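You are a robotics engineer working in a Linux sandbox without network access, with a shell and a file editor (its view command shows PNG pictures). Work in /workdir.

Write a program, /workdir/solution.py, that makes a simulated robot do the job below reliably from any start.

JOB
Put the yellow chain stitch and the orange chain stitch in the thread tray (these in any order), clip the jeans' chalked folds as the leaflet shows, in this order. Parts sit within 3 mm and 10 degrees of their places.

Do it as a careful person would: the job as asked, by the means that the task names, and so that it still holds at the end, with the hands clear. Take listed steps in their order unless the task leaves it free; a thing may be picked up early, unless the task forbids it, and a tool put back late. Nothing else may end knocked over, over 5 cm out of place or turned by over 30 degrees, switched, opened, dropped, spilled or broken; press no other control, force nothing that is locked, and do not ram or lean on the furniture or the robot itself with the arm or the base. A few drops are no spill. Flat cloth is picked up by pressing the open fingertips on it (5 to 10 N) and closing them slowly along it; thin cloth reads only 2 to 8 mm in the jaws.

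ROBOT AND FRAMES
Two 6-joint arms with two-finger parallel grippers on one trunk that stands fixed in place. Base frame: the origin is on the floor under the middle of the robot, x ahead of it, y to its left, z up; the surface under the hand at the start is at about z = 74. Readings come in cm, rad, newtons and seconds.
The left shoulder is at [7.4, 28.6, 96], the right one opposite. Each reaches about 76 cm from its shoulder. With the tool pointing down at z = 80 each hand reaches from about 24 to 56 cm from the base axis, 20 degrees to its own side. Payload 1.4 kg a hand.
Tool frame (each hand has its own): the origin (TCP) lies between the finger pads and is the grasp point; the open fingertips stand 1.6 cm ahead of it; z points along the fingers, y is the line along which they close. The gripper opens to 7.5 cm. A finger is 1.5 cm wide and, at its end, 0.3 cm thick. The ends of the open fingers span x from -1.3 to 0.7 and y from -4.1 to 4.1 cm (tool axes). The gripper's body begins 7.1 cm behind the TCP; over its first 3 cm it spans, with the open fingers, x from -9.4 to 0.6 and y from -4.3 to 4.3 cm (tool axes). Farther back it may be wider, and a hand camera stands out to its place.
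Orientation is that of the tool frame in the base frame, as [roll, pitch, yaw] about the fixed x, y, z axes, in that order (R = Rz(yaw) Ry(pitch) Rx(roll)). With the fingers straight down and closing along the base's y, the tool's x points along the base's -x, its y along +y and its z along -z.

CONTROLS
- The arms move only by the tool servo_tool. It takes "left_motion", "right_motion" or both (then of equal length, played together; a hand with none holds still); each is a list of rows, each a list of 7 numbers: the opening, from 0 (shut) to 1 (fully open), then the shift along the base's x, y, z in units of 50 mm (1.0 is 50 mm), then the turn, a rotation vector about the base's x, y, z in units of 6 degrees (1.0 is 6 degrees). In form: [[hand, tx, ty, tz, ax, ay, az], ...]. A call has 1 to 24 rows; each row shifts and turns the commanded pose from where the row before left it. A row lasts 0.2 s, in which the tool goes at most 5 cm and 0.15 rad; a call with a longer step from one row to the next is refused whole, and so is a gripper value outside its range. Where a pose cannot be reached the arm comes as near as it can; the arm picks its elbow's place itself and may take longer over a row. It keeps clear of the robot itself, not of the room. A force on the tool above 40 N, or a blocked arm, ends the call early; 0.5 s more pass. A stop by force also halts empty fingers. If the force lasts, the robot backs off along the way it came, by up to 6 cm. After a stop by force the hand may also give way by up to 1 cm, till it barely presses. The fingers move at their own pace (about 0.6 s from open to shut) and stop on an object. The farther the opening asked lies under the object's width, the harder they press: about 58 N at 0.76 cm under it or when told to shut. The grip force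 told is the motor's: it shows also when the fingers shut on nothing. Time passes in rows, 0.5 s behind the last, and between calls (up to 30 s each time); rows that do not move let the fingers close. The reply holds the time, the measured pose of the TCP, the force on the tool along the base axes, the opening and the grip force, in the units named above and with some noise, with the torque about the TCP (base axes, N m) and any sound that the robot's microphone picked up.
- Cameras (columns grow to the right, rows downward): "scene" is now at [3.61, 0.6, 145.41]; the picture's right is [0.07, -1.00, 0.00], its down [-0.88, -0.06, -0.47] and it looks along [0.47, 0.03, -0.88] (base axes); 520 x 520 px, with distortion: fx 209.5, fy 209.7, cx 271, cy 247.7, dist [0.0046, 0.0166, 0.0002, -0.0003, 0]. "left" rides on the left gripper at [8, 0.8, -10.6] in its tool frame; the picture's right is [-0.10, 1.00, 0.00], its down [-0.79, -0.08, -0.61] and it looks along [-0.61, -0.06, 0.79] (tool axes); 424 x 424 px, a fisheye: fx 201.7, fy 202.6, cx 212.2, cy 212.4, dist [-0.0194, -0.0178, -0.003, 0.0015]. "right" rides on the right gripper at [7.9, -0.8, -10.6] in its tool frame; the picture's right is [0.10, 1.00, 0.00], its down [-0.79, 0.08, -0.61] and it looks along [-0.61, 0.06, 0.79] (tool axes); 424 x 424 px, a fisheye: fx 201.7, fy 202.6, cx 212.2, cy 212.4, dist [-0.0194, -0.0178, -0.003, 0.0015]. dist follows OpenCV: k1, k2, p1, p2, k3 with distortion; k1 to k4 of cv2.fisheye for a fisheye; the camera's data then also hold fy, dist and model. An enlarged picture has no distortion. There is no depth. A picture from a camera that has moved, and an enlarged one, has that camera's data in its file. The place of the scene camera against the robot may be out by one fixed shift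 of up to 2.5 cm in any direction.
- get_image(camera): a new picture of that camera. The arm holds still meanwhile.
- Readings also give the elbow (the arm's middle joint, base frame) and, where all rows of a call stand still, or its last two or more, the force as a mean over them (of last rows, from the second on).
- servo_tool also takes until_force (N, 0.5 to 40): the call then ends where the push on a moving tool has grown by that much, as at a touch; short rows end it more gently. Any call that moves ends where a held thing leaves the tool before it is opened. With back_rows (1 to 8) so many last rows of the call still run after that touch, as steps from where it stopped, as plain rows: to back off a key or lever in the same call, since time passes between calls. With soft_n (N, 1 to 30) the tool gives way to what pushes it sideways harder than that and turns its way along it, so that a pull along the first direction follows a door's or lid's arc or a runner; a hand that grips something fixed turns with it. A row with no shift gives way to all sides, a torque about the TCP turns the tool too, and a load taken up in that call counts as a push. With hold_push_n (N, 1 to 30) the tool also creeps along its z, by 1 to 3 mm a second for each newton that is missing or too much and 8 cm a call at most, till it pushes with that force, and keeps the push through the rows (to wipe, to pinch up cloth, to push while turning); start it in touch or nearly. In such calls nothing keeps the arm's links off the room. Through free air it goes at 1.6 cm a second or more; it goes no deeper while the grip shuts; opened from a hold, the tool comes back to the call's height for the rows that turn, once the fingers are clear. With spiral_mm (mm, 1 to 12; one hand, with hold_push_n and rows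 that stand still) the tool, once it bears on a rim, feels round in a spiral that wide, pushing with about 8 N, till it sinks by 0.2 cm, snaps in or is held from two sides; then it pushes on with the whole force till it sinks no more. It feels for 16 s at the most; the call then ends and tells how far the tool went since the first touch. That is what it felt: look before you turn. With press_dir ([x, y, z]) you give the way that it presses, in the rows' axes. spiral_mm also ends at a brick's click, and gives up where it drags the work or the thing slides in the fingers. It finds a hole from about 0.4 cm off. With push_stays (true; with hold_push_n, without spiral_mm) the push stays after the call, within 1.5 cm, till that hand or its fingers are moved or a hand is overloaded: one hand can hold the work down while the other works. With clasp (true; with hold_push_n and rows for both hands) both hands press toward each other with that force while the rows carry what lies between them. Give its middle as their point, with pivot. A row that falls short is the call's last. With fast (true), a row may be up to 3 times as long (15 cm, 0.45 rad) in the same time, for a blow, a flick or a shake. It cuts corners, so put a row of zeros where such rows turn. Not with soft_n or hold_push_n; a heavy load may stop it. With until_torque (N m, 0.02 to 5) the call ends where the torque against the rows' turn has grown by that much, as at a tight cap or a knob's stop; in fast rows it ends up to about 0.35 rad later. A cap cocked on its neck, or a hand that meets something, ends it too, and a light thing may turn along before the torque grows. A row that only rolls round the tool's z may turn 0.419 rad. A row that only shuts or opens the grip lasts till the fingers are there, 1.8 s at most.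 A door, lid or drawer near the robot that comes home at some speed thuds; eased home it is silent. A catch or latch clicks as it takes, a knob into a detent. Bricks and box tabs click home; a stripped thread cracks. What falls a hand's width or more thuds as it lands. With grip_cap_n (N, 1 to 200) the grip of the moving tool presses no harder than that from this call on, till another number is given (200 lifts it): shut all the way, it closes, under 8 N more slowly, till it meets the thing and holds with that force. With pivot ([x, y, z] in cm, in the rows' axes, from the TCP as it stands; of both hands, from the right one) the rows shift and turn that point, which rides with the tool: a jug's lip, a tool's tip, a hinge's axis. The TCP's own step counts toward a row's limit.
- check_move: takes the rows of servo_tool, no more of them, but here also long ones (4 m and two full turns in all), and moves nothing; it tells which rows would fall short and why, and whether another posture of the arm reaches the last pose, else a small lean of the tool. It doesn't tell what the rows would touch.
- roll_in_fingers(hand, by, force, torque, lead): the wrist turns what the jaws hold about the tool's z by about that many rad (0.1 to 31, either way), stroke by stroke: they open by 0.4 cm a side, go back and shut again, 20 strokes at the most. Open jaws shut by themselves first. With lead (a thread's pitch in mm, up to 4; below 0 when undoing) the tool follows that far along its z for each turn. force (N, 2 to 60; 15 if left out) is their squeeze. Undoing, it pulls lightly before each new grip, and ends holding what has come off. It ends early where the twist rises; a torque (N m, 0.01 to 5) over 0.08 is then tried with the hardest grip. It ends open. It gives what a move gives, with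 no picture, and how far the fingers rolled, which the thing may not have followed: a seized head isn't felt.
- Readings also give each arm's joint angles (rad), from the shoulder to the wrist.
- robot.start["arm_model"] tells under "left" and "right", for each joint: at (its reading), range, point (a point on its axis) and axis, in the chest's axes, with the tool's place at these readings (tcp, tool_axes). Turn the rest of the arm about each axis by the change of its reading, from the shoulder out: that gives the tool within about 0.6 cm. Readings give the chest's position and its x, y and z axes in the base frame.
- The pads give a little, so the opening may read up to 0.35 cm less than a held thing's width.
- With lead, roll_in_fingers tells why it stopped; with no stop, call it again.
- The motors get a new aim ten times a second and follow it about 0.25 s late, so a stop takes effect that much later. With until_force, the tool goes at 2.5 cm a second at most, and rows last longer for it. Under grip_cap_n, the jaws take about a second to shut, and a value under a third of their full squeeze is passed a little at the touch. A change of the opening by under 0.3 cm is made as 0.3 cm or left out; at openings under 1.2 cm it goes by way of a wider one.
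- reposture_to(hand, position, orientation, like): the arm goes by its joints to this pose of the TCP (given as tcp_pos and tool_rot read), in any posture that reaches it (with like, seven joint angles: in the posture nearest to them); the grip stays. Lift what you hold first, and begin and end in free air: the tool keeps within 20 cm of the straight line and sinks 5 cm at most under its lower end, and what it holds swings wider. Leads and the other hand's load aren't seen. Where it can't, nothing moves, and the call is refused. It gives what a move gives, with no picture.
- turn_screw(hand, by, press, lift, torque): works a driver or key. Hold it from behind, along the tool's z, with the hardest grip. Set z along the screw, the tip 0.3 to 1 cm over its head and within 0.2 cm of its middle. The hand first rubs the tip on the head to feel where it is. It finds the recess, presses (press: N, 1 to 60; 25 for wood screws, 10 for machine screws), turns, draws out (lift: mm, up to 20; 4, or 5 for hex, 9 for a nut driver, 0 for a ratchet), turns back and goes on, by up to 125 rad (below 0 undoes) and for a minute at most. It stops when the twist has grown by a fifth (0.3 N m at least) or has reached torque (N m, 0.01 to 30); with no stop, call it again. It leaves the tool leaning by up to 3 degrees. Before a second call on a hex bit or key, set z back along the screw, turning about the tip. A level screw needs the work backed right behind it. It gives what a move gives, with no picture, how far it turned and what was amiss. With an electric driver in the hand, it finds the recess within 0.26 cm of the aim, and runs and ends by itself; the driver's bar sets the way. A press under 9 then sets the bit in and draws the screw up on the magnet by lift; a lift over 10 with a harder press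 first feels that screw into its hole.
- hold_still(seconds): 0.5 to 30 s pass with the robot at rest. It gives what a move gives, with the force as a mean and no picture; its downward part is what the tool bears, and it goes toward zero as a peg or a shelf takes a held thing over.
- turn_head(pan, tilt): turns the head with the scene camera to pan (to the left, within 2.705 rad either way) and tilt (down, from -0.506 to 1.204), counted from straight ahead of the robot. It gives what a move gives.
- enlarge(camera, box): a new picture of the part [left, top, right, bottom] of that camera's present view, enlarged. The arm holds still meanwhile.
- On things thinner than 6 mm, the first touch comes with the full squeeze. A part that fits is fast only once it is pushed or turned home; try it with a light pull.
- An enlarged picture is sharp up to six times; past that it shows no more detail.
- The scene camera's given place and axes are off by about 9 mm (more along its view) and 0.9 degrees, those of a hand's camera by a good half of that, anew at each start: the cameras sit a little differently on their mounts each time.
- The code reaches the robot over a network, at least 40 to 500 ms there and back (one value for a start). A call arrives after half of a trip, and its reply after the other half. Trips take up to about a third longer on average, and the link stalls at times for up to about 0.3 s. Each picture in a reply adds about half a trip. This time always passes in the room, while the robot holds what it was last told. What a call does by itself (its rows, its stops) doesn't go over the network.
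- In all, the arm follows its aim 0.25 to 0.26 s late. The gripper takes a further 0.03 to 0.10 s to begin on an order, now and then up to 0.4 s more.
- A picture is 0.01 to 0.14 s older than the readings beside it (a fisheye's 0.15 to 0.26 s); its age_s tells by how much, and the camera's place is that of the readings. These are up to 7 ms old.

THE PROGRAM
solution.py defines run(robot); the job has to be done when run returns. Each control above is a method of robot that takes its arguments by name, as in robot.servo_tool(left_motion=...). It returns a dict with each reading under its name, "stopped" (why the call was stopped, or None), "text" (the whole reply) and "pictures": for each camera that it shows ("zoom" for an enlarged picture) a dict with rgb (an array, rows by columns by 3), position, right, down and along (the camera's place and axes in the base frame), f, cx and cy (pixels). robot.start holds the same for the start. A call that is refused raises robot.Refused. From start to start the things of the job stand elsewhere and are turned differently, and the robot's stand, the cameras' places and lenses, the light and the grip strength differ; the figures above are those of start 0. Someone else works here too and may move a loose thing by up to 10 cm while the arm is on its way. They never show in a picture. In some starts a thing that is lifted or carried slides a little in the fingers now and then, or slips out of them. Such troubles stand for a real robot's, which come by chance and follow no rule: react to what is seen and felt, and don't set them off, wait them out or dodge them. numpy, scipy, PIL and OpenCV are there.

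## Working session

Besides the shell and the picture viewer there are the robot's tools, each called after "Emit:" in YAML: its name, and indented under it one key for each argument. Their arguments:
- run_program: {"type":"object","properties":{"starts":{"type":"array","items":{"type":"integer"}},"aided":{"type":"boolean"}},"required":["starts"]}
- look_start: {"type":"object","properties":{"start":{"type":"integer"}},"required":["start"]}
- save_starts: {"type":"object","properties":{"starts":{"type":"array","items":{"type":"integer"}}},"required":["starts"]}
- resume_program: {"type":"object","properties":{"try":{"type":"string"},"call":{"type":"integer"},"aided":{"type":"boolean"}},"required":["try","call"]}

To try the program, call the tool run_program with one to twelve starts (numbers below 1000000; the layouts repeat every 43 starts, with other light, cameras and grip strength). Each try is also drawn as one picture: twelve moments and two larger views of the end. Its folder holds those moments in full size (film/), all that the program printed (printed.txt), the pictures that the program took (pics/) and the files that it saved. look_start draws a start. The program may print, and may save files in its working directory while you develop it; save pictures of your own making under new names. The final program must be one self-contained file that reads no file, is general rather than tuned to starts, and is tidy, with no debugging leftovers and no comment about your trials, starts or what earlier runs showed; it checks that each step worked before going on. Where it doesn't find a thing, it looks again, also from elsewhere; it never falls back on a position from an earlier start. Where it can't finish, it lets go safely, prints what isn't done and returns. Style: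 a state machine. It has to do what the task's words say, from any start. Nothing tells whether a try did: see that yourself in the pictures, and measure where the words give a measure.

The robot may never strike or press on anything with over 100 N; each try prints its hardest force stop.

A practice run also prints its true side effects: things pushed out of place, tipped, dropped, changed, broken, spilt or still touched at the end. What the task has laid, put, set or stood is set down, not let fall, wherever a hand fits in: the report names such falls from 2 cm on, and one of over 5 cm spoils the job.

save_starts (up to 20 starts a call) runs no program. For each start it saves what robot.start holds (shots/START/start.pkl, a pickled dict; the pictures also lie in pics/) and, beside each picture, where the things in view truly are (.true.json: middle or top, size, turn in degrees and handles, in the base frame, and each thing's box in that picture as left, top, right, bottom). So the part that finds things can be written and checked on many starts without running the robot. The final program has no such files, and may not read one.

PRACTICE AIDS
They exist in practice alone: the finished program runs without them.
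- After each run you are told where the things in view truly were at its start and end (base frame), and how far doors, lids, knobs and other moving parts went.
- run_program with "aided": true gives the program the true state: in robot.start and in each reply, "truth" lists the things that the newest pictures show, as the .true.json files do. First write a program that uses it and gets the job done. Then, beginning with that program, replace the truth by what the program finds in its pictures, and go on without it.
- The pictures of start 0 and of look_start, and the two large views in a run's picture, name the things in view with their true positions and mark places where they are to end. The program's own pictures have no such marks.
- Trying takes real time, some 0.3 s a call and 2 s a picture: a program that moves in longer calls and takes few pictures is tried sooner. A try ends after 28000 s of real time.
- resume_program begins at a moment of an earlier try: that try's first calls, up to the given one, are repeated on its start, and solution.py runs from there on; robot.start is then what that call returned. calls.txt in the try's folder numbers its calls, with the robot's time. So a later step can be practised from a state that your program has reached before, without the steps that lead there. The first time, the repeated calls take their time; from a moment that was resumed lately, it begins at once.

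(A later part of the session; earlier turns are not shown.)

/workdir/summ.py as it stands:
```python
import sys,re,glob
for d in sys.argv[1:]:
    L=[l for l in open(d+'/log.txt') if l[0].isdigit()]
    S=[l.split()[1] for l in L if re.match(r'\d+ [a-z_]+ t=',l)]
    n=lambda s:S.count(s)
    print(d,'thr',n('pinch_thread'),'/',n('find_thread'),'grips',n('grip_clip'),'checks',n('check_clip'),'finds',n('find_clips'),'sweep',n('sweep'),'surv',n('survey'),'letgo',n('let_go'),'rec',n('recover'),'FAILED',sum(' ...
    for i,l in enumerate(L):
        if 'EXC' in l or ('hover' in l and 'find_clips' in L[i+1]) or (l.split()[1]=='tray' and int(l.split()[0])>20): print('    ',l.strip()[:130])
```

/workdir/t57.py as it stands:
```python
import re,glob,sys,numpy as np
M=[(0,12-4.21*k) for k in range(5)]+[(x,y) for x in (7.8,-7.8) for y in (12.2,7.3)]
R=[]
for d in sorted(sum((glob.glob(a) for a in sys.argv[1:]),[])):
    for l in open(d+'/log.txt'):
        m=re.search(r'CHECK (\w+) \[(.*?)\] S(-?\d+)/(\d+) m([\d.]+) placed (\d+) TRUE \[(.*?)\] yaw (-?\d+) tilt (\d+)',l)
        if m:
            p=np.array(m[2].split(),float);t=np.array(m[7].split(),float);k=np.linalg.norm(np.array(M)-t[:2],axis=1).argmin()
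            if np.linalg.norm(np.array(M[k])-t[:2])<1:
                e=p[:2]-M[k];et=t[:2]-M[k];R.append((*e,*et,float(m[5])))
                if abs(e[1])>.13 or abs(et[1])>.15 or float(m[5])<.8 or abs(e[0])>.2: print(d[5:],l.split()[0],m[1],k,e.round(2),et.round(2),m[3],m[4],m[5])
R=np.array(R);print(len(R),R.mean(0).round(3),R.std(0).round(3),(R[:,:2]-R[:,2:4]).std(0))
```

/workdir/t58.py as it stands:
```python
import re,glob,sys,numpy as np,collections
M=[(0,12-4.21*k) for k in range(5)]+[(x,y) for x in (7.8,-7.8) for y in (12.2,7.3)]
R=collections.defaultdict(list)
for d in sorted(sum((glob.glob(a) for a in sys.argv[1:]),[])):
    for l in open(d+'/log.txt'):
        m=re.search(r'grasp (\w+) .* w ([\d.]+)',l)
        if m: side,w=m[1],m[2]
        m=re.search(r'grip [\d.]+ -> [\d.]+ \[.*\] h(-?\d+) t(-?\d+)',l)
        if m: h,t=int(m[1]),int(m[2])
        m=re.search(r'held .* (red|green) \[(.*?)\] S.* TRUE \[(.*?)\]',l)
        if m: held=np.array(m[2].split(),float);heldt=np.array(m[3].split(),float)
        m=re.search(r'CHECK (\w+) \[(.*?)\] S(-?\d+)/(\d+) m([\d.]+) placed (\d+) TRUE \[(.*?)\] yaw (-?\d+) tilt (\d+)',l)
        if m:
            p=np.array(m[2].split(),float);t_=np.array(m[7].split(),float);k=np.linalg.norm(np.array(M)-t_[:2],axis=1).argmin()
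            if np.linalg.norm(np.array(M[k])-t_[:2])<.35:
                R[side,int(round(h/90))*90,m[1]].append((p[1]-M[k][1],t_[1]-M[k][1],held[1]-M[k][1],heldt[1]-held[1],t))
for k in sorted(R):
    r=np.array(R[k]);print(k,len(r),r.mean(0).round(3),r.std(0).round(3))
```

Emit:
run_program:
  starts: [61,62,66,104,105,130,106,108,114,135]
  aided: true

```text
start 61: the program ran to its end; ended at 1316 s after 694 calls; force stops 0; side effects: none; picture: runs/033_start61/film.png
truly, at the start (base frame, cm): tray top [55.5, 31.0, 75.3], turned 0.0 degrees; red fold clip middle [45.5, -24.0, 77.2], turned 0.0 degrees; red fold clip middle [50.5, -24.0, 77.2], turned 0.0 degrees; red fold clip middle [55.5, -24.0, 77.2], turned 0.0 degrees; red fold clip middle [60.5, -24.0, 77.2], turned 0.0 degrees; red fold clip middle [65.5, -24.0, 77.2], turned 0.0 degrees; green dart clip middle [45.9, -27.0, 76.7], turned 125.0 degrees; green dart clip middle [54.5, -39.6, 75.8], turned -133.0 degrees; green dart clip middle [59.6, -37.9, 74.6], turned -5.0 degrees; green dart clip middle [47.9, -35.8, 76.7], turned 39.0 degrees; jeans on the padded form middle [55.5, -0.5, 77.2], turned -90.0 degrees; unpicking board middle [55.5, 1.0, 75.0], turned -90.0 degrees; thread tray middle [55.5, 31.0, 76.0], turned 0.0 degrees
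truly, at the end (base frame, cm): yellow chain stitch middle [53.9, 32.0, 75.4]; tray top [55.5, 31.0, 75.3], turned 0.0 degrees; orange chain stitch middle [54.3, 30.0, 75.4]; red fold clip middle [55.6, 4.7, 80.0], turned -90.0 degrees; red fold clip middle [55.6, 13.0, 80.0], turned 90.0 degrees; red fold clip middle [55.5, 8.9, 80.0], turned 90.0 degrees; red fold clip middle [55.6, 0.2, 80.0], turned 90.0 degrees; red fold clip middle [55.5, -3.8, 80.0], turned 90.0 degrees; green dart clip middle [63.3, 8.3, 79.5], turned -90.0 degrees; green dart clip middle [47.8, 13.2, 79.5], turned -90.0 degrees; green dart clip middle [47.8, 8.4, 79.5], turned -90.0 degrees; green dart clip middle [63.4, 13.3, 79.5], turned 90.0 degrees; thread tray middle [55.5, 31.0, 76.0], turned 0.0 degrees

start 62: the program ran to its end; ended at 799 s after 573 calls; force stops 0; side effects: none; picture: runs/033_start62/film.png
truly, at the start (base frame, cm): yellow chain stitch middle [34.1, 6.1, 77.5]; tray top [35.5, 31.0, 75.3], turned 0.0 degrees; orange chain stitch middle [36.9, 6.1, 77.5]; red fold clip middle [25.5, -24.0, 77.2], turned 0.0 degrees; red fold clip middle [30.5, -24.0, 77.2], turned 0.0 degrees; red fold clip middle [35.5, -24.0, 77.2], turned 0.0 degrees; red fold clip middle [40.5, -24.0, 77.2], turned 0.0 degrees; red fold clip middle [45.5, -24.0, 77.2], turned 0.0 degrees; green dart clip middle [30.6, -42.8, 75.8], turned 137.0 degrees; green dart clip middle [21.6, -32.0, 76.7], turned -27.0 degrees; green dart clip middle [34.4, -27.9, 76.7], turned 138.0 degrees; green dart clip middle [40.5, -39.6, 75.8], turned -86.0 degrees; jeans on the padded form middle [35.5, -0.5, 77.2], turned -90.0 degrees; unpicking board middle [35.5, 1.0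, 75.0], turned -90.0 degrees; thread tray middle [35.5, 31.0, 76.0], turned 0.0 degrees
truly, at the end (base frame, cm): yellow chain stitch middle [28.5, 29.2, 75.4]; tray top [35.5, 31.0, 75.3], turned 0.0 degrees; orange chain stitch middle [35.8, 33.0, 75.4]; red fold clip middle [35.5, -4.0, 80.0], turned 90.0 degrees; red fold clip middle [35.5, 0.4, 80.0], turned 90.0 degrees; red fold clip middle [35.5, 4.7, 80.0], turned 90.0 degrees; red fold clip middle [35.5, 8.8, 80.0], turned 90.0 degrees; red fold clip middle [35.5, 12.9, 80.0], turned 90.0 degrees; green dart clip middle [27.7, 13.3, 79.5], turned -91.0 degrees; green dart clip middle [27.7, 8.4, 79.5], turned -90.0 degrees; green dart clip middle [43.3, 13.3, 79.5], turned -90.0 degrees; green dart clip middle [43.3, 8.3, 79.5], turned 90.0 degrees; thread tray middle [35.5, 31.0, 76.0], turned 0.0 degrees; small blue jeans middle [59.9, 53.4, 77.0], its own corners (two of the hem, then the upper outer ends) [[59.2, 54.5, 74.2], [51.6, 53.7, 74.6], [49.6, 48.0, 75.6], [59.3, 59.3, 80.1]], the middle of its top edge [60.2, 52.1, 77.6], 22% lying open

start 66: the program ran to its end; ended at 663 s after 489 calls; force stops 0; side effects: none; picture: runs/033_start66/film.png
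truly, at the start (base frame, cm): yellow chain stitch middle [34.1, 6.1, 77.5]; tray top [35.5, 31.0, 75.3], turned 0.0 degrees; orange chain stitch middle [36.9, 6.1, 77.5]; red fold clip middle [25.5, -24.0, 77.2], turned 0.0 degrees; red fold clip middle [30.5, -24.0, 77.2], turned 0.0 degrees; red fold clip middle [35.5, -24.0, 77.2], turned 0.0 degrees; red fold clip middle [40.5, -24.0, 77.2], turned 0.0 degrees; red fold clip middle [45.5, -24.0, 77.2], turned 0.0 degrees; green dart clip middle [34.1, -37.5, 75.8], turned 175.0 degrees; green dart clip middle [40.3, -32.5, 76.7], turned 173.0 degrees; green dart clip middle [47.8, -34.5, 76.7], turned 121.0 degrees; green dart clip middle [28.4, -38.4, 75.8], turned -125.0 degrees; jeans on the padded form middle [35.5, -0.5, 77.2], turned -90.0 degrees; unpicking board middle [35.5, 1.0, 75.0], turned -90.0 degrees; thread tray middle [35.5, 31.0, 76.0], turned 0.0 degrees
truly, at the end (base frame, cm): yellow chain stitch middle [35.2, 32.9, 75.4]; tray top [35.5, 31.0, 75.3], turned 0.0 degrees; orange chain stitch middle [34.7, 30.3, 75.4]; red fold clip middle [35.5, -3.9, 80.0], turned 90.0 degrees; red fold clip middle [35.5, 0.4, 80.0], turned 90.0 degrees; red fold clip middle [35.5, 4.7, 80.0], turned 90.0 degrees; red fold clip middle [35.5, 8.9, 80.0], turned 90.0 degrees; red fold clip middle [35.5, 13.2, 80.0], turned 90.0 degrees; green dart clip middle [27.7, 13.3, 79.5], turned -90.0 degrees; green dart clip middle [43.3, 8.3, 79.5], turned -90.0 degrees; green dart clip middle [43.3, 13.3, 79.5], turned -90.0 degrees; green dart clip middle [27.7, 8.4, 79.5], turned -90.0 degrees; thread tray middle [35.5, 31.0, 76.0], turned 0.0 degrees; small blue jeans middle [59.9, 53.4, 77.0], its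 own corners (two of the hem, then the upper outer ends) [[59.2, 54.5, 74.2], [51.6, 53.7, 74.6], [49.6, 48.0, 75.6], [59.3, 59.3, 80.1]], the middle of its top edge [60.2, 52.1, 77.6], 22% lying open

start 104: the program ran to its end; ended at 1079 s after 731 calls; force stops 0; side effects: none; picture: runs/033_start104/film.png
truly, at the start (base frame, cm): tray top [55.5, 31.0, 75.3], turned 0.0 degrees; red fold clip middle [45.5, -24.0, 77.2], turned 0.0 degrees; red fold clip middle [50.5, -24.0, 77.2], turned 0.0 degrees; red fold clip middle [55.5, -24.0, 77.2], turned 0.0 degrees; red fold clip middle [60.5, -24.0, 77.2], turned 0.0 degrees; red fold clip middle [65.5, -24.0, 77.2], turned 0.0 degrees; green dart clip middle [45.9, -27.0, 76.7], turned 125.0 degrees; green dart clip middle [54.5, -39.6, 75.8], turned -133.0 degrees; green dart clip middle [59.6, -37.9, 74.6], turned -5.0 degrees; green dart clip middle [47.9, -35.8, 76.7], turned 39.0 degrees; jeans on the padded form middle [55.5, -0.5, 77.2], turned -90.0 degrees; unpicking board middle [55.5, 1.0, 75.0], turned -90.0 degrees; thread tray middle [55.5, 31.0, 76.0], turned 0.0 degrees
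truly, at the end (base frame, cm): yellow chain stitch middle [55.4, 33.3, 75.4]; tray top [55.5, 31.0, 75.3], turned 0.0 degrees; orange chain stitch middle [55.5, 31.9, 75.4]; red fold clip middle [55.5, 0.4, 80.0], turned -90.0 degrees; red fold clip middle [55.5, 13.1, 80.0], turned 91.0 degrees; red fold clip middle [55.5, 9.0, 80.0], turned 90.0 degrees; red fold clip middle [55.5, 4.5, 80.0], turned 90.0 degrees; red fold clip middle [55.5, -3.8, 80.0], turned 90.0 degrees; green dart clip middle [63.3, 8.2, 79.5], turned -91.0 degrees; green dart clip middle [47.8, 13.3, 79.5], turned -90.0 degrees; green dart clip middle [47.8, 8.4, 79.5], turned 90.0 degrees; green dart clip middle [63.4, 13.2, 79.5], turned 90.0 degrees; thread tray middle [55.5, 31.0, 76.0], turned 0.0 degrees

start 105: the program ran to its end; ended at 701 s after 492 calls; force stops 0; side effects: none; picture: runs/033_start105/film.png
truly, at the start (base frame, cm): yellow chain stitch middle [34.1, 6.1, 77.5]; tray top [35.5, 31.0, 75.3], turned 0.0 degrees; orange chain stitch middle [36.9, 6.1, 77.5]; red fold clip middle [25.5, -24.0, 77.2], turned 0.0 degrees; red fold clip middle [30.5, -24.0, 77.2], turned 0.0 degrees; red fold clip middle [35.5, -24.0, 77.2], turned 0.0 degrees; red fold clip middle [40.5, -24.0, 77.2], turned 0.0 degrees; red fold clip middle [45.5, -24.0, 77.2], turned 0.0 degrees; green dart clip middle [30.6, -42.8, 75.8], turned 137.0 degrees; green dart clip middle [21.6, -32.0, 76.7], turned -27.0 degrees; green dart clip middle [34.4, -27.9, 76.7], turned 138.0 degrees; green dart clip middle [40.5, -39.6, 75.8], turned -86.0 degrees; jeans on the padded form middle [35.5, -0.5, 77.2], turned -90.0 degrees; unpicking board middle [35.5,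 1.0, 75.0], turned -90.0 degrees; thread tray middle [35.5, 31.0, 76.0], turned 0.0 degrees; taking-in leaflet middle [70.2, -1.5, 87.3], turned -90.0 degrees
truly, at the end (base frame, cm): yellow chain stitch middle [35.1, 30.8, 75.4]; tray top [35.5, 31.0, 75.3], turned 0.0 degrees; orange chain stitch middle [35.4, 31.6, 75.4]; red fold clip middle [35.5, -3.8, 80.0], turned 90.0 degrees; red fold clip middle [35.5, 0.4, 80.0], turned 90.0 degrees; red fold clip middle [35.5, 4.6, 80.0], turned 90.0 degrees; red fold clip middle [35.5, 8.9, 80.0], turned 90.0 degrees; red fold clip middle [35.5, 13.1, 80.0], turned 90.0 degrees; green dart clip middle [27.7, 13.2, 79.5], turned -90.0 degrees; green dart clip middle [27.7, 8.3, 79.5], turned 91.0 degrees; green dart clip middle [43.3, 13.3, 79.5], turned -90.0 degrees; green dart clip middle [43.3, 8.2, 79.5], turned 90.0 degrees; thread tray middle [35.5, 31.0, 76.0], turned 0.0 degrees; small blue jeans middle [59.9, 53.4, 77.0], its own corners (two of the hem, then the upper outer ends) [[59.2, 54.5, 74.2], [51.6, 53.7, 74.6], [49.6, 48.0, 75.6], [59.3, 59.3, 80.1]], the middle of its top edge [60.2, 52.1, 77.6], 22% lying open

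start 130: the program ran to its end; ended at 889 s after 554 calls; force stops 0; side effects: none; picture: runs/033_start130/film.png
truly, at the start (base frame, cm): tray top [50.5, 21.0, 75.3], turned 0.0 degrees; red fold clip middle [40.5, -34.0, 77.2], turned 0.0 degrees; red fold clip middle [45.5, -34.0, 77.2], turned 0.0 degrees; red fold clip middle [50.5, -34.0, 77.2], turned 0.0 degrees; red fold clip middle [55.5, -34.0, 77.2], turned 0.0 degrees; red fold clip middle [60.5, -34.0, 77.2], turned 0.0 degrees; green dart clip middle [46.8, -48.7, 75.8], turned -22.0 degrees; green dart clip middle [52.9, -38.4, 76.7], turned 166.0 degrees; green dart clip middle [41.1, -50.4, 75.8], turned -2.0 degrees; green dart clip middle [59.8, -47.9, 74.6], turned -53.0 degrees; jeans on the padded form middle [50.5, -10.5, 77.2], turned -90.0 degrees; unpicking board middle [50.5, -9.0, 75.0], turned -90.0 degrees; thread tray middle [50.5, 21.0, 76.0], turned 0.0 degrees
truly, at the end (base frame, cm): yellow chain stitch middle [51.3, 21.9, 75.4]; tray top [50.5, 21.0, 75.3], turned 0.0 degrees; orange chain stitch middle [49.3, 21.6, 75.4]; red fold clip middle [50.5, -5.4, 80.0], turned 90.0 degrees; red fold clip middle [50.5, -1.1, 80.0], turned 90.0 degrees; red fold clip middle [50.5, 3.2, 80.0], turned 90.0 degrees; red fold clip middle [50.5, -9.5, 80.0], turned 90.0 degrees; red fold clip middle [50.5, -13.8, 80.0], turned 90.0 degrees; green dart clip middle [58.3, -1.7, 79.5], turned 89.0 degrees; green dart clip middle [42.7, 3.3, 79.5], turned -89.0 degrees; green dart clip middle [58.3, 3.3, 79.5], turned 90.0 degrees; green dart clip middle [42.8, -1.6, 79.5], turned -90.0 degrees; thread tray middle [50.5, 21.0, 76.0], turned 0.0 degrees

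start 106: the program ran to its end; ended at 1006 s after 709 calls; force stops 0; side effects: none; picture: runs/033_start106/film.png
truly, at the start (base frame, cm): yellow chain stitch middle [49.1, 11.1, 77.5]; tray top [50.5, 36.0, 75.3], turned 0.0 degrees; red fold clip middle [40.5, -19.0, 77.2], turned 0.0 degrees; red fold clip middle [45.5, -19.0, 77.2], turned 0.0 degrees; red fold clip middle [50.5, -19.0, 77.2], turned 0.0 degrees; red fold clip middle [55.5, -19.0, 77.2], turned 0.0 degrees; red fold clip middle [60.5, -19.0, 77.2], turned 0.0 degrees; green dart clip middle [56.0, -33.4, 74.6], turned 121.0 degrees; green dart clip middle [57.9, -37.6, 75.8], turned -43.0 degrees; green dart clip middle [62.4, -21.9, 76.7], turned -83.0 degrees; green dart clip middle [43.8, -29.9, 76.7], turned -91.0 degrees; jeans on the padded form middle [50.5, 4.5, 77.2], turned -90.0 degrees; unpicking board middle [50.5, 6.0, 75.0], turned -90.0 degrees; thread tray middle [50.5, 36.0, 76.0], turned 0.0 degrees
truly, at the end (base frame, cm): yellow chain stitch middle [49.9, 36.4, 75.4]; tray top [50.5, 36.0, 75.3], turned 0.0 degrees; orange chain stitch middle [50.6, 35.6, 75.4]; red fold clip middle [50.5, 18.0, 80.0], turned -90.0 degrees; red fold clip middle [50.5, 13.9, 80.0], turned -90.0 degrees; red fold clip middle [50.5, 9.7, 80.0], turned 90.0 degrees; red fold clip middle [50.5, 5.5, 80.0], turned 90.0 degrees; red fold clip middle [50.5, 1.2, 80.0], turned 90.0 degrees; green dart clip middle [42.7, 13.2, 79.5], turned 89.0 degrees; green dart clip middle [58.3, 13.4, 79.5], turned 90.0 degrees; green dart clip middle [42.7, 18.1, 79.5], turned -90.0 degrees; green dart clip middle [58.3, 18.4, 79.5], turned -90.0 degrees; thread tray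 middle [50.5, 36.0, 76.0], turned 0.0 degrees

start 108: the program ran to its end; ended at 924 s after 649 calls; force stops 0; side effects: none; picture: runs/033_start108/film.png
truly, at the start (base frame, cm): tray top [50.5, 36.0, 75.3], turned 0.0 degrees; red fold clip middle [40.5, -19.0, 77.2], turned 0.0 degrees; red fold clip middle [45.5, -19.0, 77.2], turned 0.0 degrees; red fold clip middle [50.5, -19.0, 77.2], turned 0.0 degrees; red fold clip middle [55.5, -19.0, 77.2], turned 0.0 degrees; red fold clip middle [60.5, -19.0, 77.2], turned 0.0 degrees; green dart clip middle [53.8, -28.1, 76.7], turned -89.0 degrees; green dart clip middle [40.6, -33.9, 74.6], turned 167.0 degrees; green dart clip middle [62.6, -30.2, 76.7], turned -25.0 degrees; green dart clip middle [50.7, -24.7, 76.7], turned -87.0 degrees; jeans on the padded form middle [50.5, 4.5, 77.2], turned -90.0 degrees; unpicking board middle [50.5, 6.0, 75.0], turned -90.0 degrees; thread tray middle [50.5, 36.0, 76.0], turned 0.0 degrees
truly, at the end (base frame, cm): yellow chain stitch middle [48.7, 37.3, 75.4]; tray top [50.5, 36.0, 75.3], turned 0.0 degrees; orange chain stitch middle [49.6, 38.7, 75.4]; red fold clip middle [50.5, 18.1, 80.0], turned -90.0 degrees; red fold clip middle [50.6, 13.9, 80.0], turned -90.0 degrees; red fold clip middle [50.5, 9.7, 80.0], turned 90.0 degrees; red fold clip middle [50.5, 5.5, 80.0], turned 90.0 degrees; red fold clip middle [50.5, 1.2, 80.0], turned 90.0 degrees; green dart clip middle [58.4, 13.3, 79.5], turned -90.0 degrees; green dart clip middle [42.8, 13.3, 79.5], turned -90.0 degrees; green dart clip middle [42.7, 18.3, 79.5], turned 91.0 degrees; green dart clip middle [58.4, 18.3, 79.5], turned -90.0 degrees; thread tray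 middle [50.5, 36.0, 76.0], turned 0.0 degrees

start 114: the program ran to its end; ended at 764 s after 542 calls; force stops 0; side effects: none; picture: runs/033_start114/film.png
truly, at the start (base frame, cm): tray top [50.5, 21.0, 75.3], turned 0.0 degrees; red fold clip middle [40.5, -34.0, 77.2], turned 0.0 degrees; red fold clip middle [45.5, -34.0, 77.2], turned 0.0 degrees; red fold clip middle [50.5, -34.0, 77.2], turned 0.0 degrees; red fold clip middle [55.5, -34.0, 77.2], turned 0.0 degrees; red fold clip middle [60.5, -34.0, 77.2], turned 0.0 degrees; green dart clip middle [40.1, -47.6, 74.6], turned -73.0 degrees; green dart clip middle [43.5, -38.0, 76.7], turned 77.0 degrees; green dart clip middle [57.5, -52.1, 75.8], turned -163.0 degrees; green dart clip middle [54.4, -39.1, 76.7], turned -175.0 degrees; jeans on the padded form middle [50.5, -10.5, 77.2], turned -90.0 degrees; unpicking board middle [50.5, -9.0, 75.0], turned -90.0 degrees; thread tray middle [50.5, 21.0, 76.0], turned 0.0 degrees
truly, at the end (base frame, cm): yellow chain stitch middle [49.7, 20.9, 75.4]; tray top [50.5, 21.0, 75.3], turned 0.0 degrees; orange chain stitch middle [49.8, 20.6, 75.4]; red fold clip middle [50.5, -5.4, 80.0], turned 90.0 degrees; red fold clip middle [50.5, -1.2, 80.0], turned 90.0 degrees; red fold clip middle [50.5, 3.1, 80.0], turned 90.0 degrees; red fold clip middle [50.6, -9.5, 80.0], turned 90.0 degrees; red fold clip middle [50.6, -13.9, 80.0], turned 90.0 degrees; green dart clip middle [42.8, -1.7, 79.5], turned -90.0 degrees; green dart clip middle [58.4, 3.4, 79.5], turned 90.0 degrees; green dart clip middle [42.7, 3.3, 79.5], turned -90.0 degrees; green dart clip middle [58.4, -1.7, 79.5], turned -90.0 degrees; thread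 tray middle [50.5, 21.0, 76.0], turned 0.0 degrees

start 135: the program ran to its end; ended at 1070 s after 573 calls; force stops 0; side effects: none; picture: runs/033_start135/film.png
truly, at the start (base frame, cm): yellow chain stitch middle [34.1, -3.9, 77.5]; tray top [35.5, 21.0, 75.3], turned 0.0 degrees; orange chain stitch middle [36.9, -3.9, 77.5]; red fold clip middle [25.5, -34.0, 77.2], turned 0.0 degrees; red fold clip middle [30.5, -34.0, 77.2], turned 0.0 degrees; red fold clip middle [35.5, -34.0, 77.2], turned 0.0 degrees; red fold clip middle [40.5, -34.0, 77.2], turned 0.0 degrees; red fold clip middle [45.5, -34.0, 77.2], turned 0.0 degrees; green dart clip middle [21.4, -42.8, 76.7], turned 14.0 degrees; green dart clip middle [33.9, -48.6, 74.6], turned 66.0 degrees; green dart clip middle [48.5, -36.6, 76.7], turned 65.0 degrees; green dart clip middle [38.3, -38.8, 76.7], turned -10.0 degrees; jeans on the padded form middle [35.5, -10.5, 77.2], turned -90.0 degrees; unpicking board middle [35.5, -9.0, 75.0], turned -90.0 degrees; thread tray middle [35.5, 21.0, 76.0], turned 0.0 degrees; taking-in leaflet middle [66.2, -15.9, 87.3], turned -92.0 degrees
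truly, at the end (base frame, cm): yellow chain stitch middle [34.5, 23.3, 75.4]; tray top [35.5, 21.0, 75.3], turned 0.0 degrees; orange chain stitch middle [36.3, 20.9, 75.4]; red fold clip middle [35.5, -13.8, 80.0], turned 90.0 degrees; red fold clip middle [35.5, -9.6, 80.0], turned 90.0 degrees; red fold clip middle [35.5, -5.3, 80.0], turned 90.0 degrees; red fold clip middle [35.5, -1.1, 80.0], turned 90.0 degrees; red fold clip middle [35.5, 3.2, 80.0], turned 90.0 degrees; green dart clip middle [27.7, 3.3, 79.5], turned 90.0 degrees; green dart clip middle [27.7, -1.8, 79.5], turned 90.0 degrees; green dart clip middle [43.3, 3.2, 79.5], turned 90.0 degrees; green dart clip middle [43.3, -1.6, 79.5], turned 90.0 degrees; thread tray middle [35.5, 21.0, 76.0], turned 0.0 degrees; small blue jeans middle [59.9, 43.4, 77.0], its own corners (two of the hem, then the upper outer ends) [[59.2, 44.5, 74.2], [51.6, 43.7, 74.6], [49.6, 38.0, 75.6], [59.3, 49.3, 80.1]], the middle of its top edge [60.2, 42.1, 77.6], 22% lying open; jeans on the padded form middle [35.5, -10.5, 77.2], turned -90.0 degrees; unpicking board middle [35.5, -9.0, 75.0], turned -90.0 degrees
```

```bash
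cd /workdir && python summ.py runs/033_start* && cat runs/033_start*/printed.txt | head; grep -H "JEANS\|JUDGE\|back_off" runs/033_start*/log.txt | cut -c1-200; python t57.py 'runs/033*'; python t58.py 'runs/033*'
```

```text
runs/033_start104 thr 2 / 5 grips 15 checks 15 finds 2 sweep 0 surv 1 letgo 0 rec 0 FAILED 2 trays 2 731 END t=1077 cpu 175
runs/033_start105 thr 2 / 5 grips 9 checks 9 finds 2 sweep 0 surv 1 letgo 0 rec 0 FAILED 2 trays 2 492 END t=699 cpu 59
runs/033_start106 thr 2 / 5 grips 15 checks 15 finds 2 sweep 0 surv 1 letgo 0 rec 0 FAILED 0 trays 2 709 END t=1004 cpu 137
runs/033_start108 thr 2 / 5 grips 13 checks 13 finds 2 sweep 0 surv 1 letgo 0 rec 0 FAILED 0 trays 2 649 END t=923 cpu 123
runs/033_start114 thr 2 / 5 grips 10 checks 10 finds 3 sweep 0 surv 1 letgo 0 rec 0 FAILED 1 trays 2 542 END t=762 cpu 88
     458   hover green [-10.24 -38.48  74.55] L-163w m-0.83 TRUE [-10.8 -48.2  74.6] yaw -77 tilt 90
runs/033_start130 thr 2 / 5 grips 11 checks 11 finds 2 sweep 0 surv 1 letgo 0 rec 0 FAILED 0 trays 2 554 END t=885 cpu 87
runs/033_start135 thr 2 / 5 grips 12 checks 12 finds 2 sweep 0 surv 1 letgo 0 rec 0 FAILED 2 trays 2 573 END t=1064 cpu 75
     55   tray [ 0.01 29.94  0.05]
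runs/033_start61 thr 2 / 5 grips 15 checks 15 finds 2 sweep 0 surv 1 letgo 0 rec 0 FAILED 0 trays 2 694 END t=1311 cpu 171
runs/033_start62 thr 2 / 5 grips 12 checks 11 finds 3 sweep 0 surv 1 letgo 1 rec 1 FAILED 1 trays 2 573 END t=797 cpu 70
     494   EXC Blocked('the hand stayed behind')
runs/033_start66 thr 2 / 5 grips 9 checks 9 finds 2 sweep 0 surv 1 letgo 0 rec 0 FAILED 1 trays 0 489 END t=663 cpu 61
runs/033_start104/log.txt:520 back_off t=794
runs/033_start66/log.txt:488   JUDGE 8 green [-7.69  7.44 79.51] S89/5 m0.72 placed [0, 1, 2, 3, 4, 5, 6, 7, 8] TRUE [-7.8  7.4 79.5] yaw -90 tilt 0
033_start106 670 green 8 [0.04 0.45] [0.  0.5] 92 1 0.86
033_start114 376 green 5 [0.05 0.12] [0.  0.2] 89 3 0.89
033_start130 183 red 0 [0.02 0.13] [0.  0.2] 88 2 0.96
033_start135 177 red 0 [0.05 0.14] [0.  0.2] 89 1 0.96
033_start135 429 green 7 [0.07 0.23] [0.  0.2] 89 2 0.92
033_start135 535 green 8 [0.04 0.53] [0.  0.7] 89 1 0.63
033_start61 401 red 3 [ 0.06 -0.15] [ 0.   -0.17] 88 1 0.96
033_start62 184 red 0 [0.03 0.18] [0.  0.2] 90 3 0.93
033_start62 373 red 4 [ 0.03 -0.13] [ 0.   -0.16] 89 0 0.99
033_start62 410 green 5 [0.03 0.16] [0.  0.1] -92 2 0.90
033_start62 487 green 7 [0.07 0.16] [0.  0.1] -91 1 0.91
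033_start66 177 red 0 [0.01 0.18] [0.  0.2] 90 3 0.92
033_start66 481 green 8 [0.05 0.1 ] [0.  0.1] 90 1 0.71
94 [0.046 0.045 0.01  0.059 0.94 ] [0.032 0.097 0.029 0.115 0.055] [0.04002941 0.03965346]
('left', -90, 'green') 4 [-0.042 -0.075 -0.08   0.03  12.25 ] [0.055 0.043 0.022 0.045 0.433]
('left', -90, 'red') 3 [ 0.037  0.04   0.027 -0.02  16.333] [0.056 0.099 0.017 0.022 2.357]
('left', 0, 'green') 9 [2.0000e-02 3.3000e-02 2.9000e-02 4.9000e-02 2.9889e+01] [0.074 0.067 0.068 0.041 4.886]
('left', 0, 'red') 1 [-1.5e-01 -1.7e-01 -1.0e-02 -6.0e-02  3.1e+01] [0. 0. 0. 0. 0.]
('left', 90, 'red') 7 [ 2.0000e-02  2.0000e-02  6.7000e-02 -4.0000e-03 -2.2286e+01] [0.046 0.063 0.042 0.018 5.848]
('right', 0, 'green') 5 [ 3.20e-02  6.00e-02 -6.40e-02  6.40e-02  4.28e+01] [0.092 0.102 0.054 0.03  5.154]
('right', 0, 'red') 2 [7.0e-02 7.5e-02 7.0e-02 5.0e-03 4.1e+01] [0.05  0.045 0.02  0.025 2.   ]
('right', 90, 'green') 23 [ 5.7000e-02  5.7000e-02 -1.7000e-02  4.7000e-02  2.1913e+01] [ 0.074  0.071  0.069  0.046 12.258]
('right', 90, 'red') 38 [4.1000e-02 6.5000e-02 3.0000e-03 2.7000e-02 1.9658e+01] [ 0.062  0.075  0.053  0.041 13.588]
```

```bash
cd /workdir && f(){ awk -v a=$2 -v b=$3 '$1>=a && $1<=b' runs/033_start$1/log.txt | cut -c1-200 | grep -v "overview"; echo; }; f 62 487 500 | grep -v look; f 106 648 672| grep -v look; f 135 510 537 | grep -v look; f 104 505 522 | grep -v look; f 135 1 60 | grep -v strands
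```

```text
487   CHECK green [-7.73 12.36 79.47] S-91/1 m0.91 placed 8 TRUE [-7.8 12.3 79.5] yaw -91 tilt 0
487 choose_clip t=693
487   grasp right [-13.81 -32.97  78.45] h-25 t-0 w 1.1 room 1.4 cost 4.1 cpu 0.1
487 reach_clip t=693
488    !! None ["right hand out of reach, approached as far as the arm can: row 11 (row 11: the arm would meet the robot's body; short by 0.4 cm and 0.0 rad)"]
492   hover green [-13.92 -32.89  76.7 ] S155/0 m0.98 TRUE [-13.9 -33.   76.7] yaw -27 tilt 0
492 grip_clip t=700
493    !! None ["right hand out of reach, approached as far as the arm can: row 1 (row 1: the arm would meet the robot's body; short by 0.7 cm and 0.017 rad)"]
494   EXC Blocked('the hand stayed behind')
494 recover t=702
494 let_go t=702
495 find_clips t=704
499 inspect_clips t=707
499 choose_clip t=707
499   grasp right [-13.41 -33.15  78.31] h-25 t-24 w 1.1 room 1.4 cost 5.2 cpu 4.1
499 reach_clip t=707

648   held [0.54 0.   1.84] change [-0.   -0.17  0.12 -0.17  0.   -0.  ] green [-7.7   7.19 81.59] S90/1 m0.95 TRUE [-7.7  7.3 81.6] yaw 89 tilt 2
649     shift [-0.07  0.03 -0.45] -> [-7.72  6.2  82.88] lead [-0.07  0.03 -0.09] F [0.2, -0.1, -0.1] w 1.03
650     shift [-0.08  0.03 -0.45] -> [-7.81  6.2  82.37] lead [-0.05  0.06 -0.03] F [-0.4, -0.9, -0.2] w 1.03
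651     shift [-0.01  0.03 -0.45] -> [-7.84  6.24 82.03] lead [-0.02  0.05 -0.14] F [0.4, -0.2, 0.3] w 1.03
652     shift [ 0.02  0.01 -0.29] -> [-7.83  6.29 81.73] lead [-0.02  0.   -0.12] F [-0.1, -0.5, 0.9] w 1.03
652 set_clip t=945
656   held [0.56 0.   1.85] change [ 0.   -0.01 -0.02  0.36 -0.    0.  ] green [-7.81  7.24 80.05] S90/1 m0.93 TRUE [-7.8  7.3 80.1] yaw 89 tilt 2
657     shift [ 0.    0.   -0.45] -> [-7.83  6.3  81.2 ] lead [-0.   -0.04  0.06] F [1.2, 0.9, 0.6] w 1.03
658     shift [-0.  -0.  -0.9] -> [-7.75  6.4  81.09] lead [-0.08 -0.15 -0.73] F [-0.1, -0.3, 2.9] w 1.03
659     shift [-0.  -0.  -0.9] -> [-7.76  6.69 81.01] lead [-0.08 -0.44 -1.55] F [-5.3, -5.0, 5.1] w 1.03
660     shift [0.   0.   1.09] -> [-7.73  6.7  81.14] lead [-0.11 -0.45 -0.6 ] F [2.0, 1.7, -2.1] w 1.03
660 release_clip t=951
661   grip 2.5 -> 2.53 [-7.79  6.44 80.78] h90 t48
662 check_clip t=954
670   CHECK green [-7.76  7.75 79.5 ] S92/1 m0.86 placed 8 TRUE [-7.8  7.8 79.5] yaw 90 tilt 0
670 choose_clip t=964
670   grasp left [-7.75  7.88 81.25] h-88 t12 w 1.1 room 1.4 cost 2.1 cpu 0.1
670 reach_clip t=964

511   held [0.55 0.   1.94] change [-0.   -0.08  0.07 -1.12  0.01  0.01] green [-7.65  7.3  81.48] S90/1 m0.54 TRUE [-7.6  7.3 81.4] yaw 90 tilt 1
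512     shift [-0.11 -0.09  0.  ] -> [-7.71  6.18 83.11] lead [-0.03 -0.04  0.08] F [0.6, -0.1, 0.2] w 1.05
513     shift [-0.06 -0.02 -0.45] -> [-7.84  6.07 82.6 ] lead [0.06 0.05 0.16] F [-1.5, -0.8, 0.5] w 1.05
514     shift [ 0.08  0.03 -0.45] -> [-7.63  6.19 82.26] lead [-0.09 -0.04  0.05] F [-1.2, -0.7, -0.1] w 1.05
515     shift [-0.12 -0.03 -0.  ] -> [-7.76  6.17 82.25] lead [-0.06 -0.06  0.06] F [1.4, -0.5, -0.4] w 1.05
516     shift [-0.01 -0.02 -0.44] -> [-7.7   6.18 81.92] lead [-0.12 -0.09 -0.04] F [0.0, 0.5, -0.1] w 1.05
516 set_clip t=978
520   held [0.57 0.   1.97] change [-0.    0.01 -0.04 -0.34  0.    0.  ] green [-7.83  7.28 80.17] S90/2 m0.64 TRUE [-7.8  7.3 80.2] yaw 90 tilt 1
521     shift [ 0.   -0.07 -0.45] -> [-7.82  6.18 81.47] lead [ 0.   -0.04  0.01] F [0.0, 0.9, 0.8] w 1.05
522     shift [ 0.   -0.04 -0.22] -> [-7.78  6.05 81.3 ] lead [-0.02  0.05 -0.03] F [-3.3, -1.1, 1.1] w 1.05
523     shift [-0.  -0.  -0.9] -> [-7.87  6.43 81.16] lead [ 0.07 -0.33 -0.78] F [-0.8, -4.2, 10.9] w 1.05
524     shift [-0.  -0.  -0.9] -> [-7.82  6.81 81.06] lead [ 0.02 -0.72 -1.58] F [-4.3, -5.9, 12.5] w 1.05
525     shift [0.   0.   1.11] -> [-7.81  6.82 81.15] lead [ 0.01 -0.73 -0.56] F [-0.5, 0.0, 1.2] w 1.05
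525 release_clip t=990
526   grip 2.5 -> 2.54 [-7.78  6.28 80.76] h89 t48
527 check_clip t=994
535   CHECK green [-7.76  7.83 79.51] S89/1 m0.63 placed 8 TRUE [-7.8  8.  79.5] yaw 91 tilt 0
535 choose_clip t=1005
535   grasp left [-7.77  8.   81.26] h-91 t13 w 1.1 room 1.4 cost 2.5 cpu 0.1
535 reach_clip t=1005

506     shift [-0.12  0.22 -0.27] -> [-11.17  -5.62  81.  ] lead [-0.12  0.3  -0.17] F [-0.2, -0.5, 0.6] w 2.75
507   grip 0 -> 1.25 [-11.21  -5.56  80.88] h-60 t30
507 carry_clip t=779
509   goal green [ 7.82 12.19 79.5 ] S90/0 m1.00
509 feed_clip t=785
513   held [ 0.28 -0.    1.47] change [ 0.03 -0.    0.02  0.02  1.48  0.01] green [ 7.36 11.75 80.87] S89/2 m0.99 TRUE [ 7.4 11.8 80.8] yaw 89 tilt 0
515     shift [ 0.08 -0.01 -0.45] -> [ 7.4  12.12 82.28] lead [-0.03  0.02 -0.48] F [-3.5, 0.7, -0.3] w 1.25
516     shift [-0.09  0.03 -0.45] -> [ 7.58 12.12 82.17] lead [-0.29  0.04 -0.83] F [2.2, -0.7, 1.2] w 1.25
517     shift [-0.27  0.03 -0.  ] -> [ 7.45 12.13 82.17] lead [-0.39  0.06 -0.81] F [-3.0, 0.2, -0.5] w 1.25
518     shift [-0.14  0.02 -0.  ] -> [ 7.43 12.12 82.17] lead [-0.5   0.08 -0.8 ] F [3.3, -0.6, 0.5] w 1.25
519     shift [-0.13  0.02 -0.  ] -> [ 7.41 12.11 82.16] lead [-0.59  0.11 -0.79] F [-1.1, 0.4, 0.2] w 1.25
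520     shift [-0.11  0.03 -0.45] -> [ 7.42 12.15 82.12] lead [-0.7   0.1  -1.21] F [2.8, -1.8, 2.1] w 1.25
520 back_off t=794
521 carry_clip t=796
522   goal green [ 7.82 12.19 79.5 ] S90/0 m1.00
522 feed_clip t=801

9   tray [-0.6  30.45  0.74]
9   board True tries 1 [35.5 -9.   0. ] scene at [-32.39   7.73 144.45]
14   look right pics [5, 6] OK pred [-0.    3.04 -0.24  1.07 -0.05 -3.11] tries 1
20   look right pics [8, 9] OK pred [-0.51  0.59  0.13 -0.57 -0.15  0.21] tries 1
26   look right pics [11, 12] OK pred [-0.05  0.11  0.    0.08 -0.36 -0.08] tries 1
30   look right pics [13, 14] OK pred [-0.15 -0.08  0.04 -0.06 -0.07  0.05] tries 1
35   look left pics [15, 16] OK pred [-0.7   2.3   0.51 -0.43  1.56 -0.75] tries 1
40   look left pics [18, 19] OK pred [-0.25  0.33 -0.04  0.52 -0.61  0.1 ] tries 1
46   look left pics [21, 22] OK pred [-0.07 -0.03 -0.04 -0.19 -0.08 -0.01] tries 1
50   look left pics [23, 24] OK pred [-0.03  0.17 -0.11  0.16  0.02 -0.15] tries 1
50 find_thread t=96
55   look left pics [25, 26, 27] OK pred [-0.09 -0.05  0.01  0.01 -0.16 -0.13] tries 1
55   tray [ 0.01 29.94  0.05]
55 reach_thread t=104
59   look left pics [28, 29] OK pred [ 0.04  0.    0.    0.21 -0.05 -0.08] tries 1
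59   grasp left [-3.08 16.27 77.22] h-86 t30 w 0.0 room 2.2 cost -3.7 cpu 0.3
59 pinch_thread t=111
```

```bash
cd /workdir && grep -il "click\|sound\|thud" runs/*/log.txt runs/*/printed.txt | head -20; grep -h "!!" runs/03[13]*/log.txt | sed 's/^[0-9]* *//' | cut -c1-110 | sort | uniq -c | sort -rn | head; grep -l "hold_push_n" runs/*/solution.py | head; grep -n "release_clip" runs/033_start66/log.txt | head -9
```

```text
runs/019_start6/log.txt
runs/028_start86/log.txt
     10 !! None ["right hand out of reach, approached as far as the arm can: row 9 (row 9: the arm would meet the robo
      2 !! None ["right hand out of reach, approached as far as the arm can: row 10 (row 10: the arm would meet the ro
      1 !! stopped in row 5 (right hand): the held thing left the tool; the commanded pose is now the measured one ['s
      1 !! None ["right hand out of reach, approached as far as the arm can: row 8 (row 8: the arm would meet the robo
      1 !! None ["right hand out of reach, approached as far as the arm can: row 11 (row 11: the arm would meet the ro
      1 !! None ["right hand out of reach, approached as far as the arm can: row 1 (row 1: the arm would meet the robo
runs/009_start0/solution.py
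109:167 release_clip t=257
142:207 release_clip t=305
173:243 release_clip t=348
205:281 release_clip t=393
240:321 release_clip t=439
273:360 release_clip t=490
306:399 release_clip t=540
336:434 release_clip t=585
368:471 release_clip t=634
```

```bash
cd /workdir && grep -i "click\|sound\|thud" runs/019_start6/log.txt runs/028_start86/log.txt | cut -c1-300; tail -45 runs/009_start0/solution.py; head -c 3000 runs/009_start0/printed.txt
```

```text
runs/019_start6/log.txt:576    !! None ['heard: thud', 'stops so far: 2']
runs/028_start86/log.txt:183    !! None ['heard: thud, thud']
    return R@R0@Rot.from_rotvec(th[9:12]).as_matrix(),R@(t0+Rt@th[6:9])+t
TH={'left': [0.01223, -0.00076, 0.02362, 0.00123, 0.04287, -0.01844, -0.03184, -0.52033, -0.04531, 0.0019, 0.00027, 0.00421, -0.0, 0.00093, -0.00856, 0.00728, -0.00232, -1e-05, -0.43198, 0.23353, 0.06086, 0.00071, -0.00306, -4e-05], 'right': [-0.02856, 0.03226, 0.01239, 0.05225, -0.02884, 0.0051, 0.09765, 0.21894, 0.42512, -0.00436, -0.00698, -0.00665, 0.0, -0.00151, -0.00645, 0.00438, -0.00072, 0.00016, 0.67646, -0.47828, 0.16709, -0.0002, 0.00063, -0.0001]}

B0=np.array([40.5,6,0])
class True0:
    def __init__(s,b):
        s.b=b; s.ch={h:Chain(b.r.start['arm_model'][h]) for h in TH}
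    def at(s,h,q=None):
        ch=s.ch[h];F=feats(ch,np.array(s.b.last[h+'_joint angles'])[ch.keep] if q is None else q);th=np.array(TH[h]);th[6:12]=0
        p,R=s.b.pose(h) if q is None else F[:2]
        R,p=predict(th,F,R,p);return p-B0,R
    def go(s,h,p,R,fix=0,**k):
        ch=s.ch[h];pr,Rr=np.array(p)+B0,R;q=np.array(s.b.last[h+'_joint angles'])[ch.keep]
        for i in range(4):
            q,e=ch.ik(pr,Rr,q);pt,Rt=s.at(h,q);pr=pr+p-pt;Rr=R@Rt.T@Rr
        s.b.cmd[h]=s.b.pose(h) if k.pop('reset',0) else s.b.cmd[h]
        r=s.b.go(h,pr,Rr,**k)
        for i in range(fix):
            pm,Rm=s.b.pose(h);pc,Rc=s.b.cmd[h]
            if np.linalg.norm(pm-pr)<.05:break
            r=s.b.go(h,pc+pr-pm,Rr@Rm.T@Rc,still=1)
        return r
def tr(r,key):
    for t in r.get('truth',[]):
        if key in t['name']: print('   ',{k:(np.round(np.array(v)-B0,1).tolist() if k in('centre','corners') else v) for k,v in t.items() if k not in('box','size')})
AM= {'left': {'at': [0.78226, 0.32132, 0.0, 1.47655, 1.34059, 1.57324, 0.78156], 'range': [[-2.58309, 3.01942], [-1.53589, 2.05949], [0.0, 0.0], [0.03491, 3.05433], [-1.53589, 1.53589], [0.03491, 3.10669], [-2.05949, 2.05949]], 'point': [[6.0, 30.0, -4.09], [7.42, 28.59, 0.0], [7.42, 28.59, 0.0], [13.33, 22.71, 25.05], [31.22, 4.93, 25.38], [34.04, 2.13, 17.99], [31.25, 4.92, 14.45]], 'axis': [[0.0, 0.0, -1.0], [0.7049, 0.7093, 0.0], [0.0, 0.0, 0.0], [0.7049, 0.7093, 0.0], [0.7049, 0.7093, 0.0], [0.7093, -0.7049, 0.0031], [-0.0039, 0.0005, 1.0]], 'slides': [False, False, False, False, False, False, False], 'tcp': [26.91, 4.91, 1.33], 'tool_axes': [[-1.0, 0.0008, -0.0039], [0.0008, 1.0, -0.0005], [0.0039, -0.0005, -1.0]]}, 'right': {'at': [0.29444, 0.25342, 0.0, 1.56748, 1.31877, 1.56469, 0.29566], 'range': [[-2.58309, 3.01942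], [-1.53589, 2.05949], [0.0, 0.0], [0.03491, 3.05433], [-1.53589, 1.53589], [0.03491, 3.10669], [-2.05949, 2.05949]], 'point': [[6.0, -30.0, -4.09], [7.91, -29.42, 0.0], [7.91, -29.42, 0.0], [14.25, -27.5, 25.56], [38.38, -20.18, 25.31], [42.18, -19.03, 17.91], [38.4, -20.15, 14.38]], 'axis': [[0.0, 0.0, 1.0], [-0.2902, 0.957, 0.0], [0.0, 0.0, 0.0], [-0.2902, 0.957, 0.0], [-0.2902, 0.957, 0.0], [-0.957, -0.2902, -0.0019], [0.0, 0.0063, -1.0]], 'slides': [False, False, False, False, False, False, False], 'tcp': [34.0, -20.07, 1.28], 'tool_axes': [[-1.0, 0.0013, 0.0], [0.0013, 1.0, 0.0063], [0.0, 0.0063, -1.0]]}}
def red(r, near):
    for t in r.get('truth', []):
        if 'clip' in t['name'] and np.linalg.norm((np.array(t['centre']) - B0 - near)[:2]) < 3: print('    ', t['name'], np.array(t['centre']) - B0, t['yaw'], t['tilt'], t['foot_top_z'])
def run(robot):
    robot.start['arm_model'] = AM
    b = Bot(robot); T = True0(b); b.grip['right'] = 0
    def see(half=45):
        red(b.call('enlarge', camera='right', box=[212 - half, 170 - half, 212 + half, 170 + half]), T.at('right')[0])
    for f in (10, 20, 30):
        r = b.go('right', still=8, hold_push_n=f); see()
    for k in range(3):
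        r = b.go('right', [0, 0, .7], rel=True, step=.3, still=2); see()
    # leaflet
    b.go('right', [0, 0, 6], rel=True); b.go('right', [30, -25, 92], tool(0, 10))
    b.cmd['left'] = b.pose('left')
    b.go('left', [58, 15, 88], tool(-5, 50), g=1)
    for dz in (0,):
        p = b.pic('left')
        b.zoom('left', 212, 200, 130)
1 t34.6 right at [39.98  7.53 82.46] err [-0.03  0.07 -0.13] [ 0.12 -0.22 -0.27] F [-2.4, -3.1, 8.4] w 1.01 57.8 None []
     red fold clip [ 0.  -0.3 80. ] 90.0 1 [77.7, 82.3]
3 t37.6 right at [39.99  7.67 82.24] err [-0.02  0.21 -0.35] [-0.17 -0.01 -0.8 ] F [-3.1, -6.5, 17.0] w 1.01 57.7 None []
     red fold clip [ 0.  -0.3 80. ] 90.0 2 [77.6, 82.3]
5 t40.7 right at [40.01  7.9  82.03] err [ 0.    0.44 -0.56] [-1.04  0.36 -1.36] F [-5.4, -6.6, 26.4] w 1.01 58.2 None []
     red fold clip [ 0.  -0.2 80. ] 89.0 3 [77.6, 82.3]
7 t42.9 right at [40.    7.93 82.09] err [-0.01  0.47 -1.2 ] [-1.04  0.19 -1.39] F [-3.5, -5.1, 23.1] w 1.01 58.3 None []
     red fold clip [ 0.  -0.1 80. ] 89.0 3 [77.6, 82.3]
9 t45.2 right at [40.01  7.95 82.13] err [ 0.    0.49 -1.86] [-1.04  0.19 -1.39] F [-2.3, -2.5, 22.6] w 1.01 58.0 None []
     red fold clip [ 0.  -0.1 80. ] 89.0 3 [77.6, 82.3]
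11 t47.4 right at [40.04  7.95 82.19] err [ 0.03  0.49 -2.5 ] [-0.92  0.19 -1.27] F [-3.8, -4.8, 19.5] w 1.01 58.2 None []
     red fold clip [ 0.  -0.1 80. ] 89.0 2 [77.6, 82.3]
13 t49.1 right at [40.05  8.43 82.58] err [ 0.04  0.97 -8.11] [-0.59  0.54 -0.69] F [-6.5, -7.7, 5.6] w 1.03 57.3 None []
14 t52.5 right at [ 30.15 -23.48  83.07] err [ 0.15  1.52 -8.93] [1.39 0.09 0.74] F [1.7, -0.3, -0.8] w 0.0 40.4 stopped in row 12 (right hand): the held thing left the tool; the commanded pose is now the measured one ['stopped in row 12 (right hand): the held thing left the tool; the commanded pose is now the measured one']
15 t55.1 left at [57.85 15.14 88.18] err [-0.15  0.14  0.18] [-0.12  0.11 -0.06] F [-3.8, 1.4, 1.3] w 7.5 0.1 None []
```

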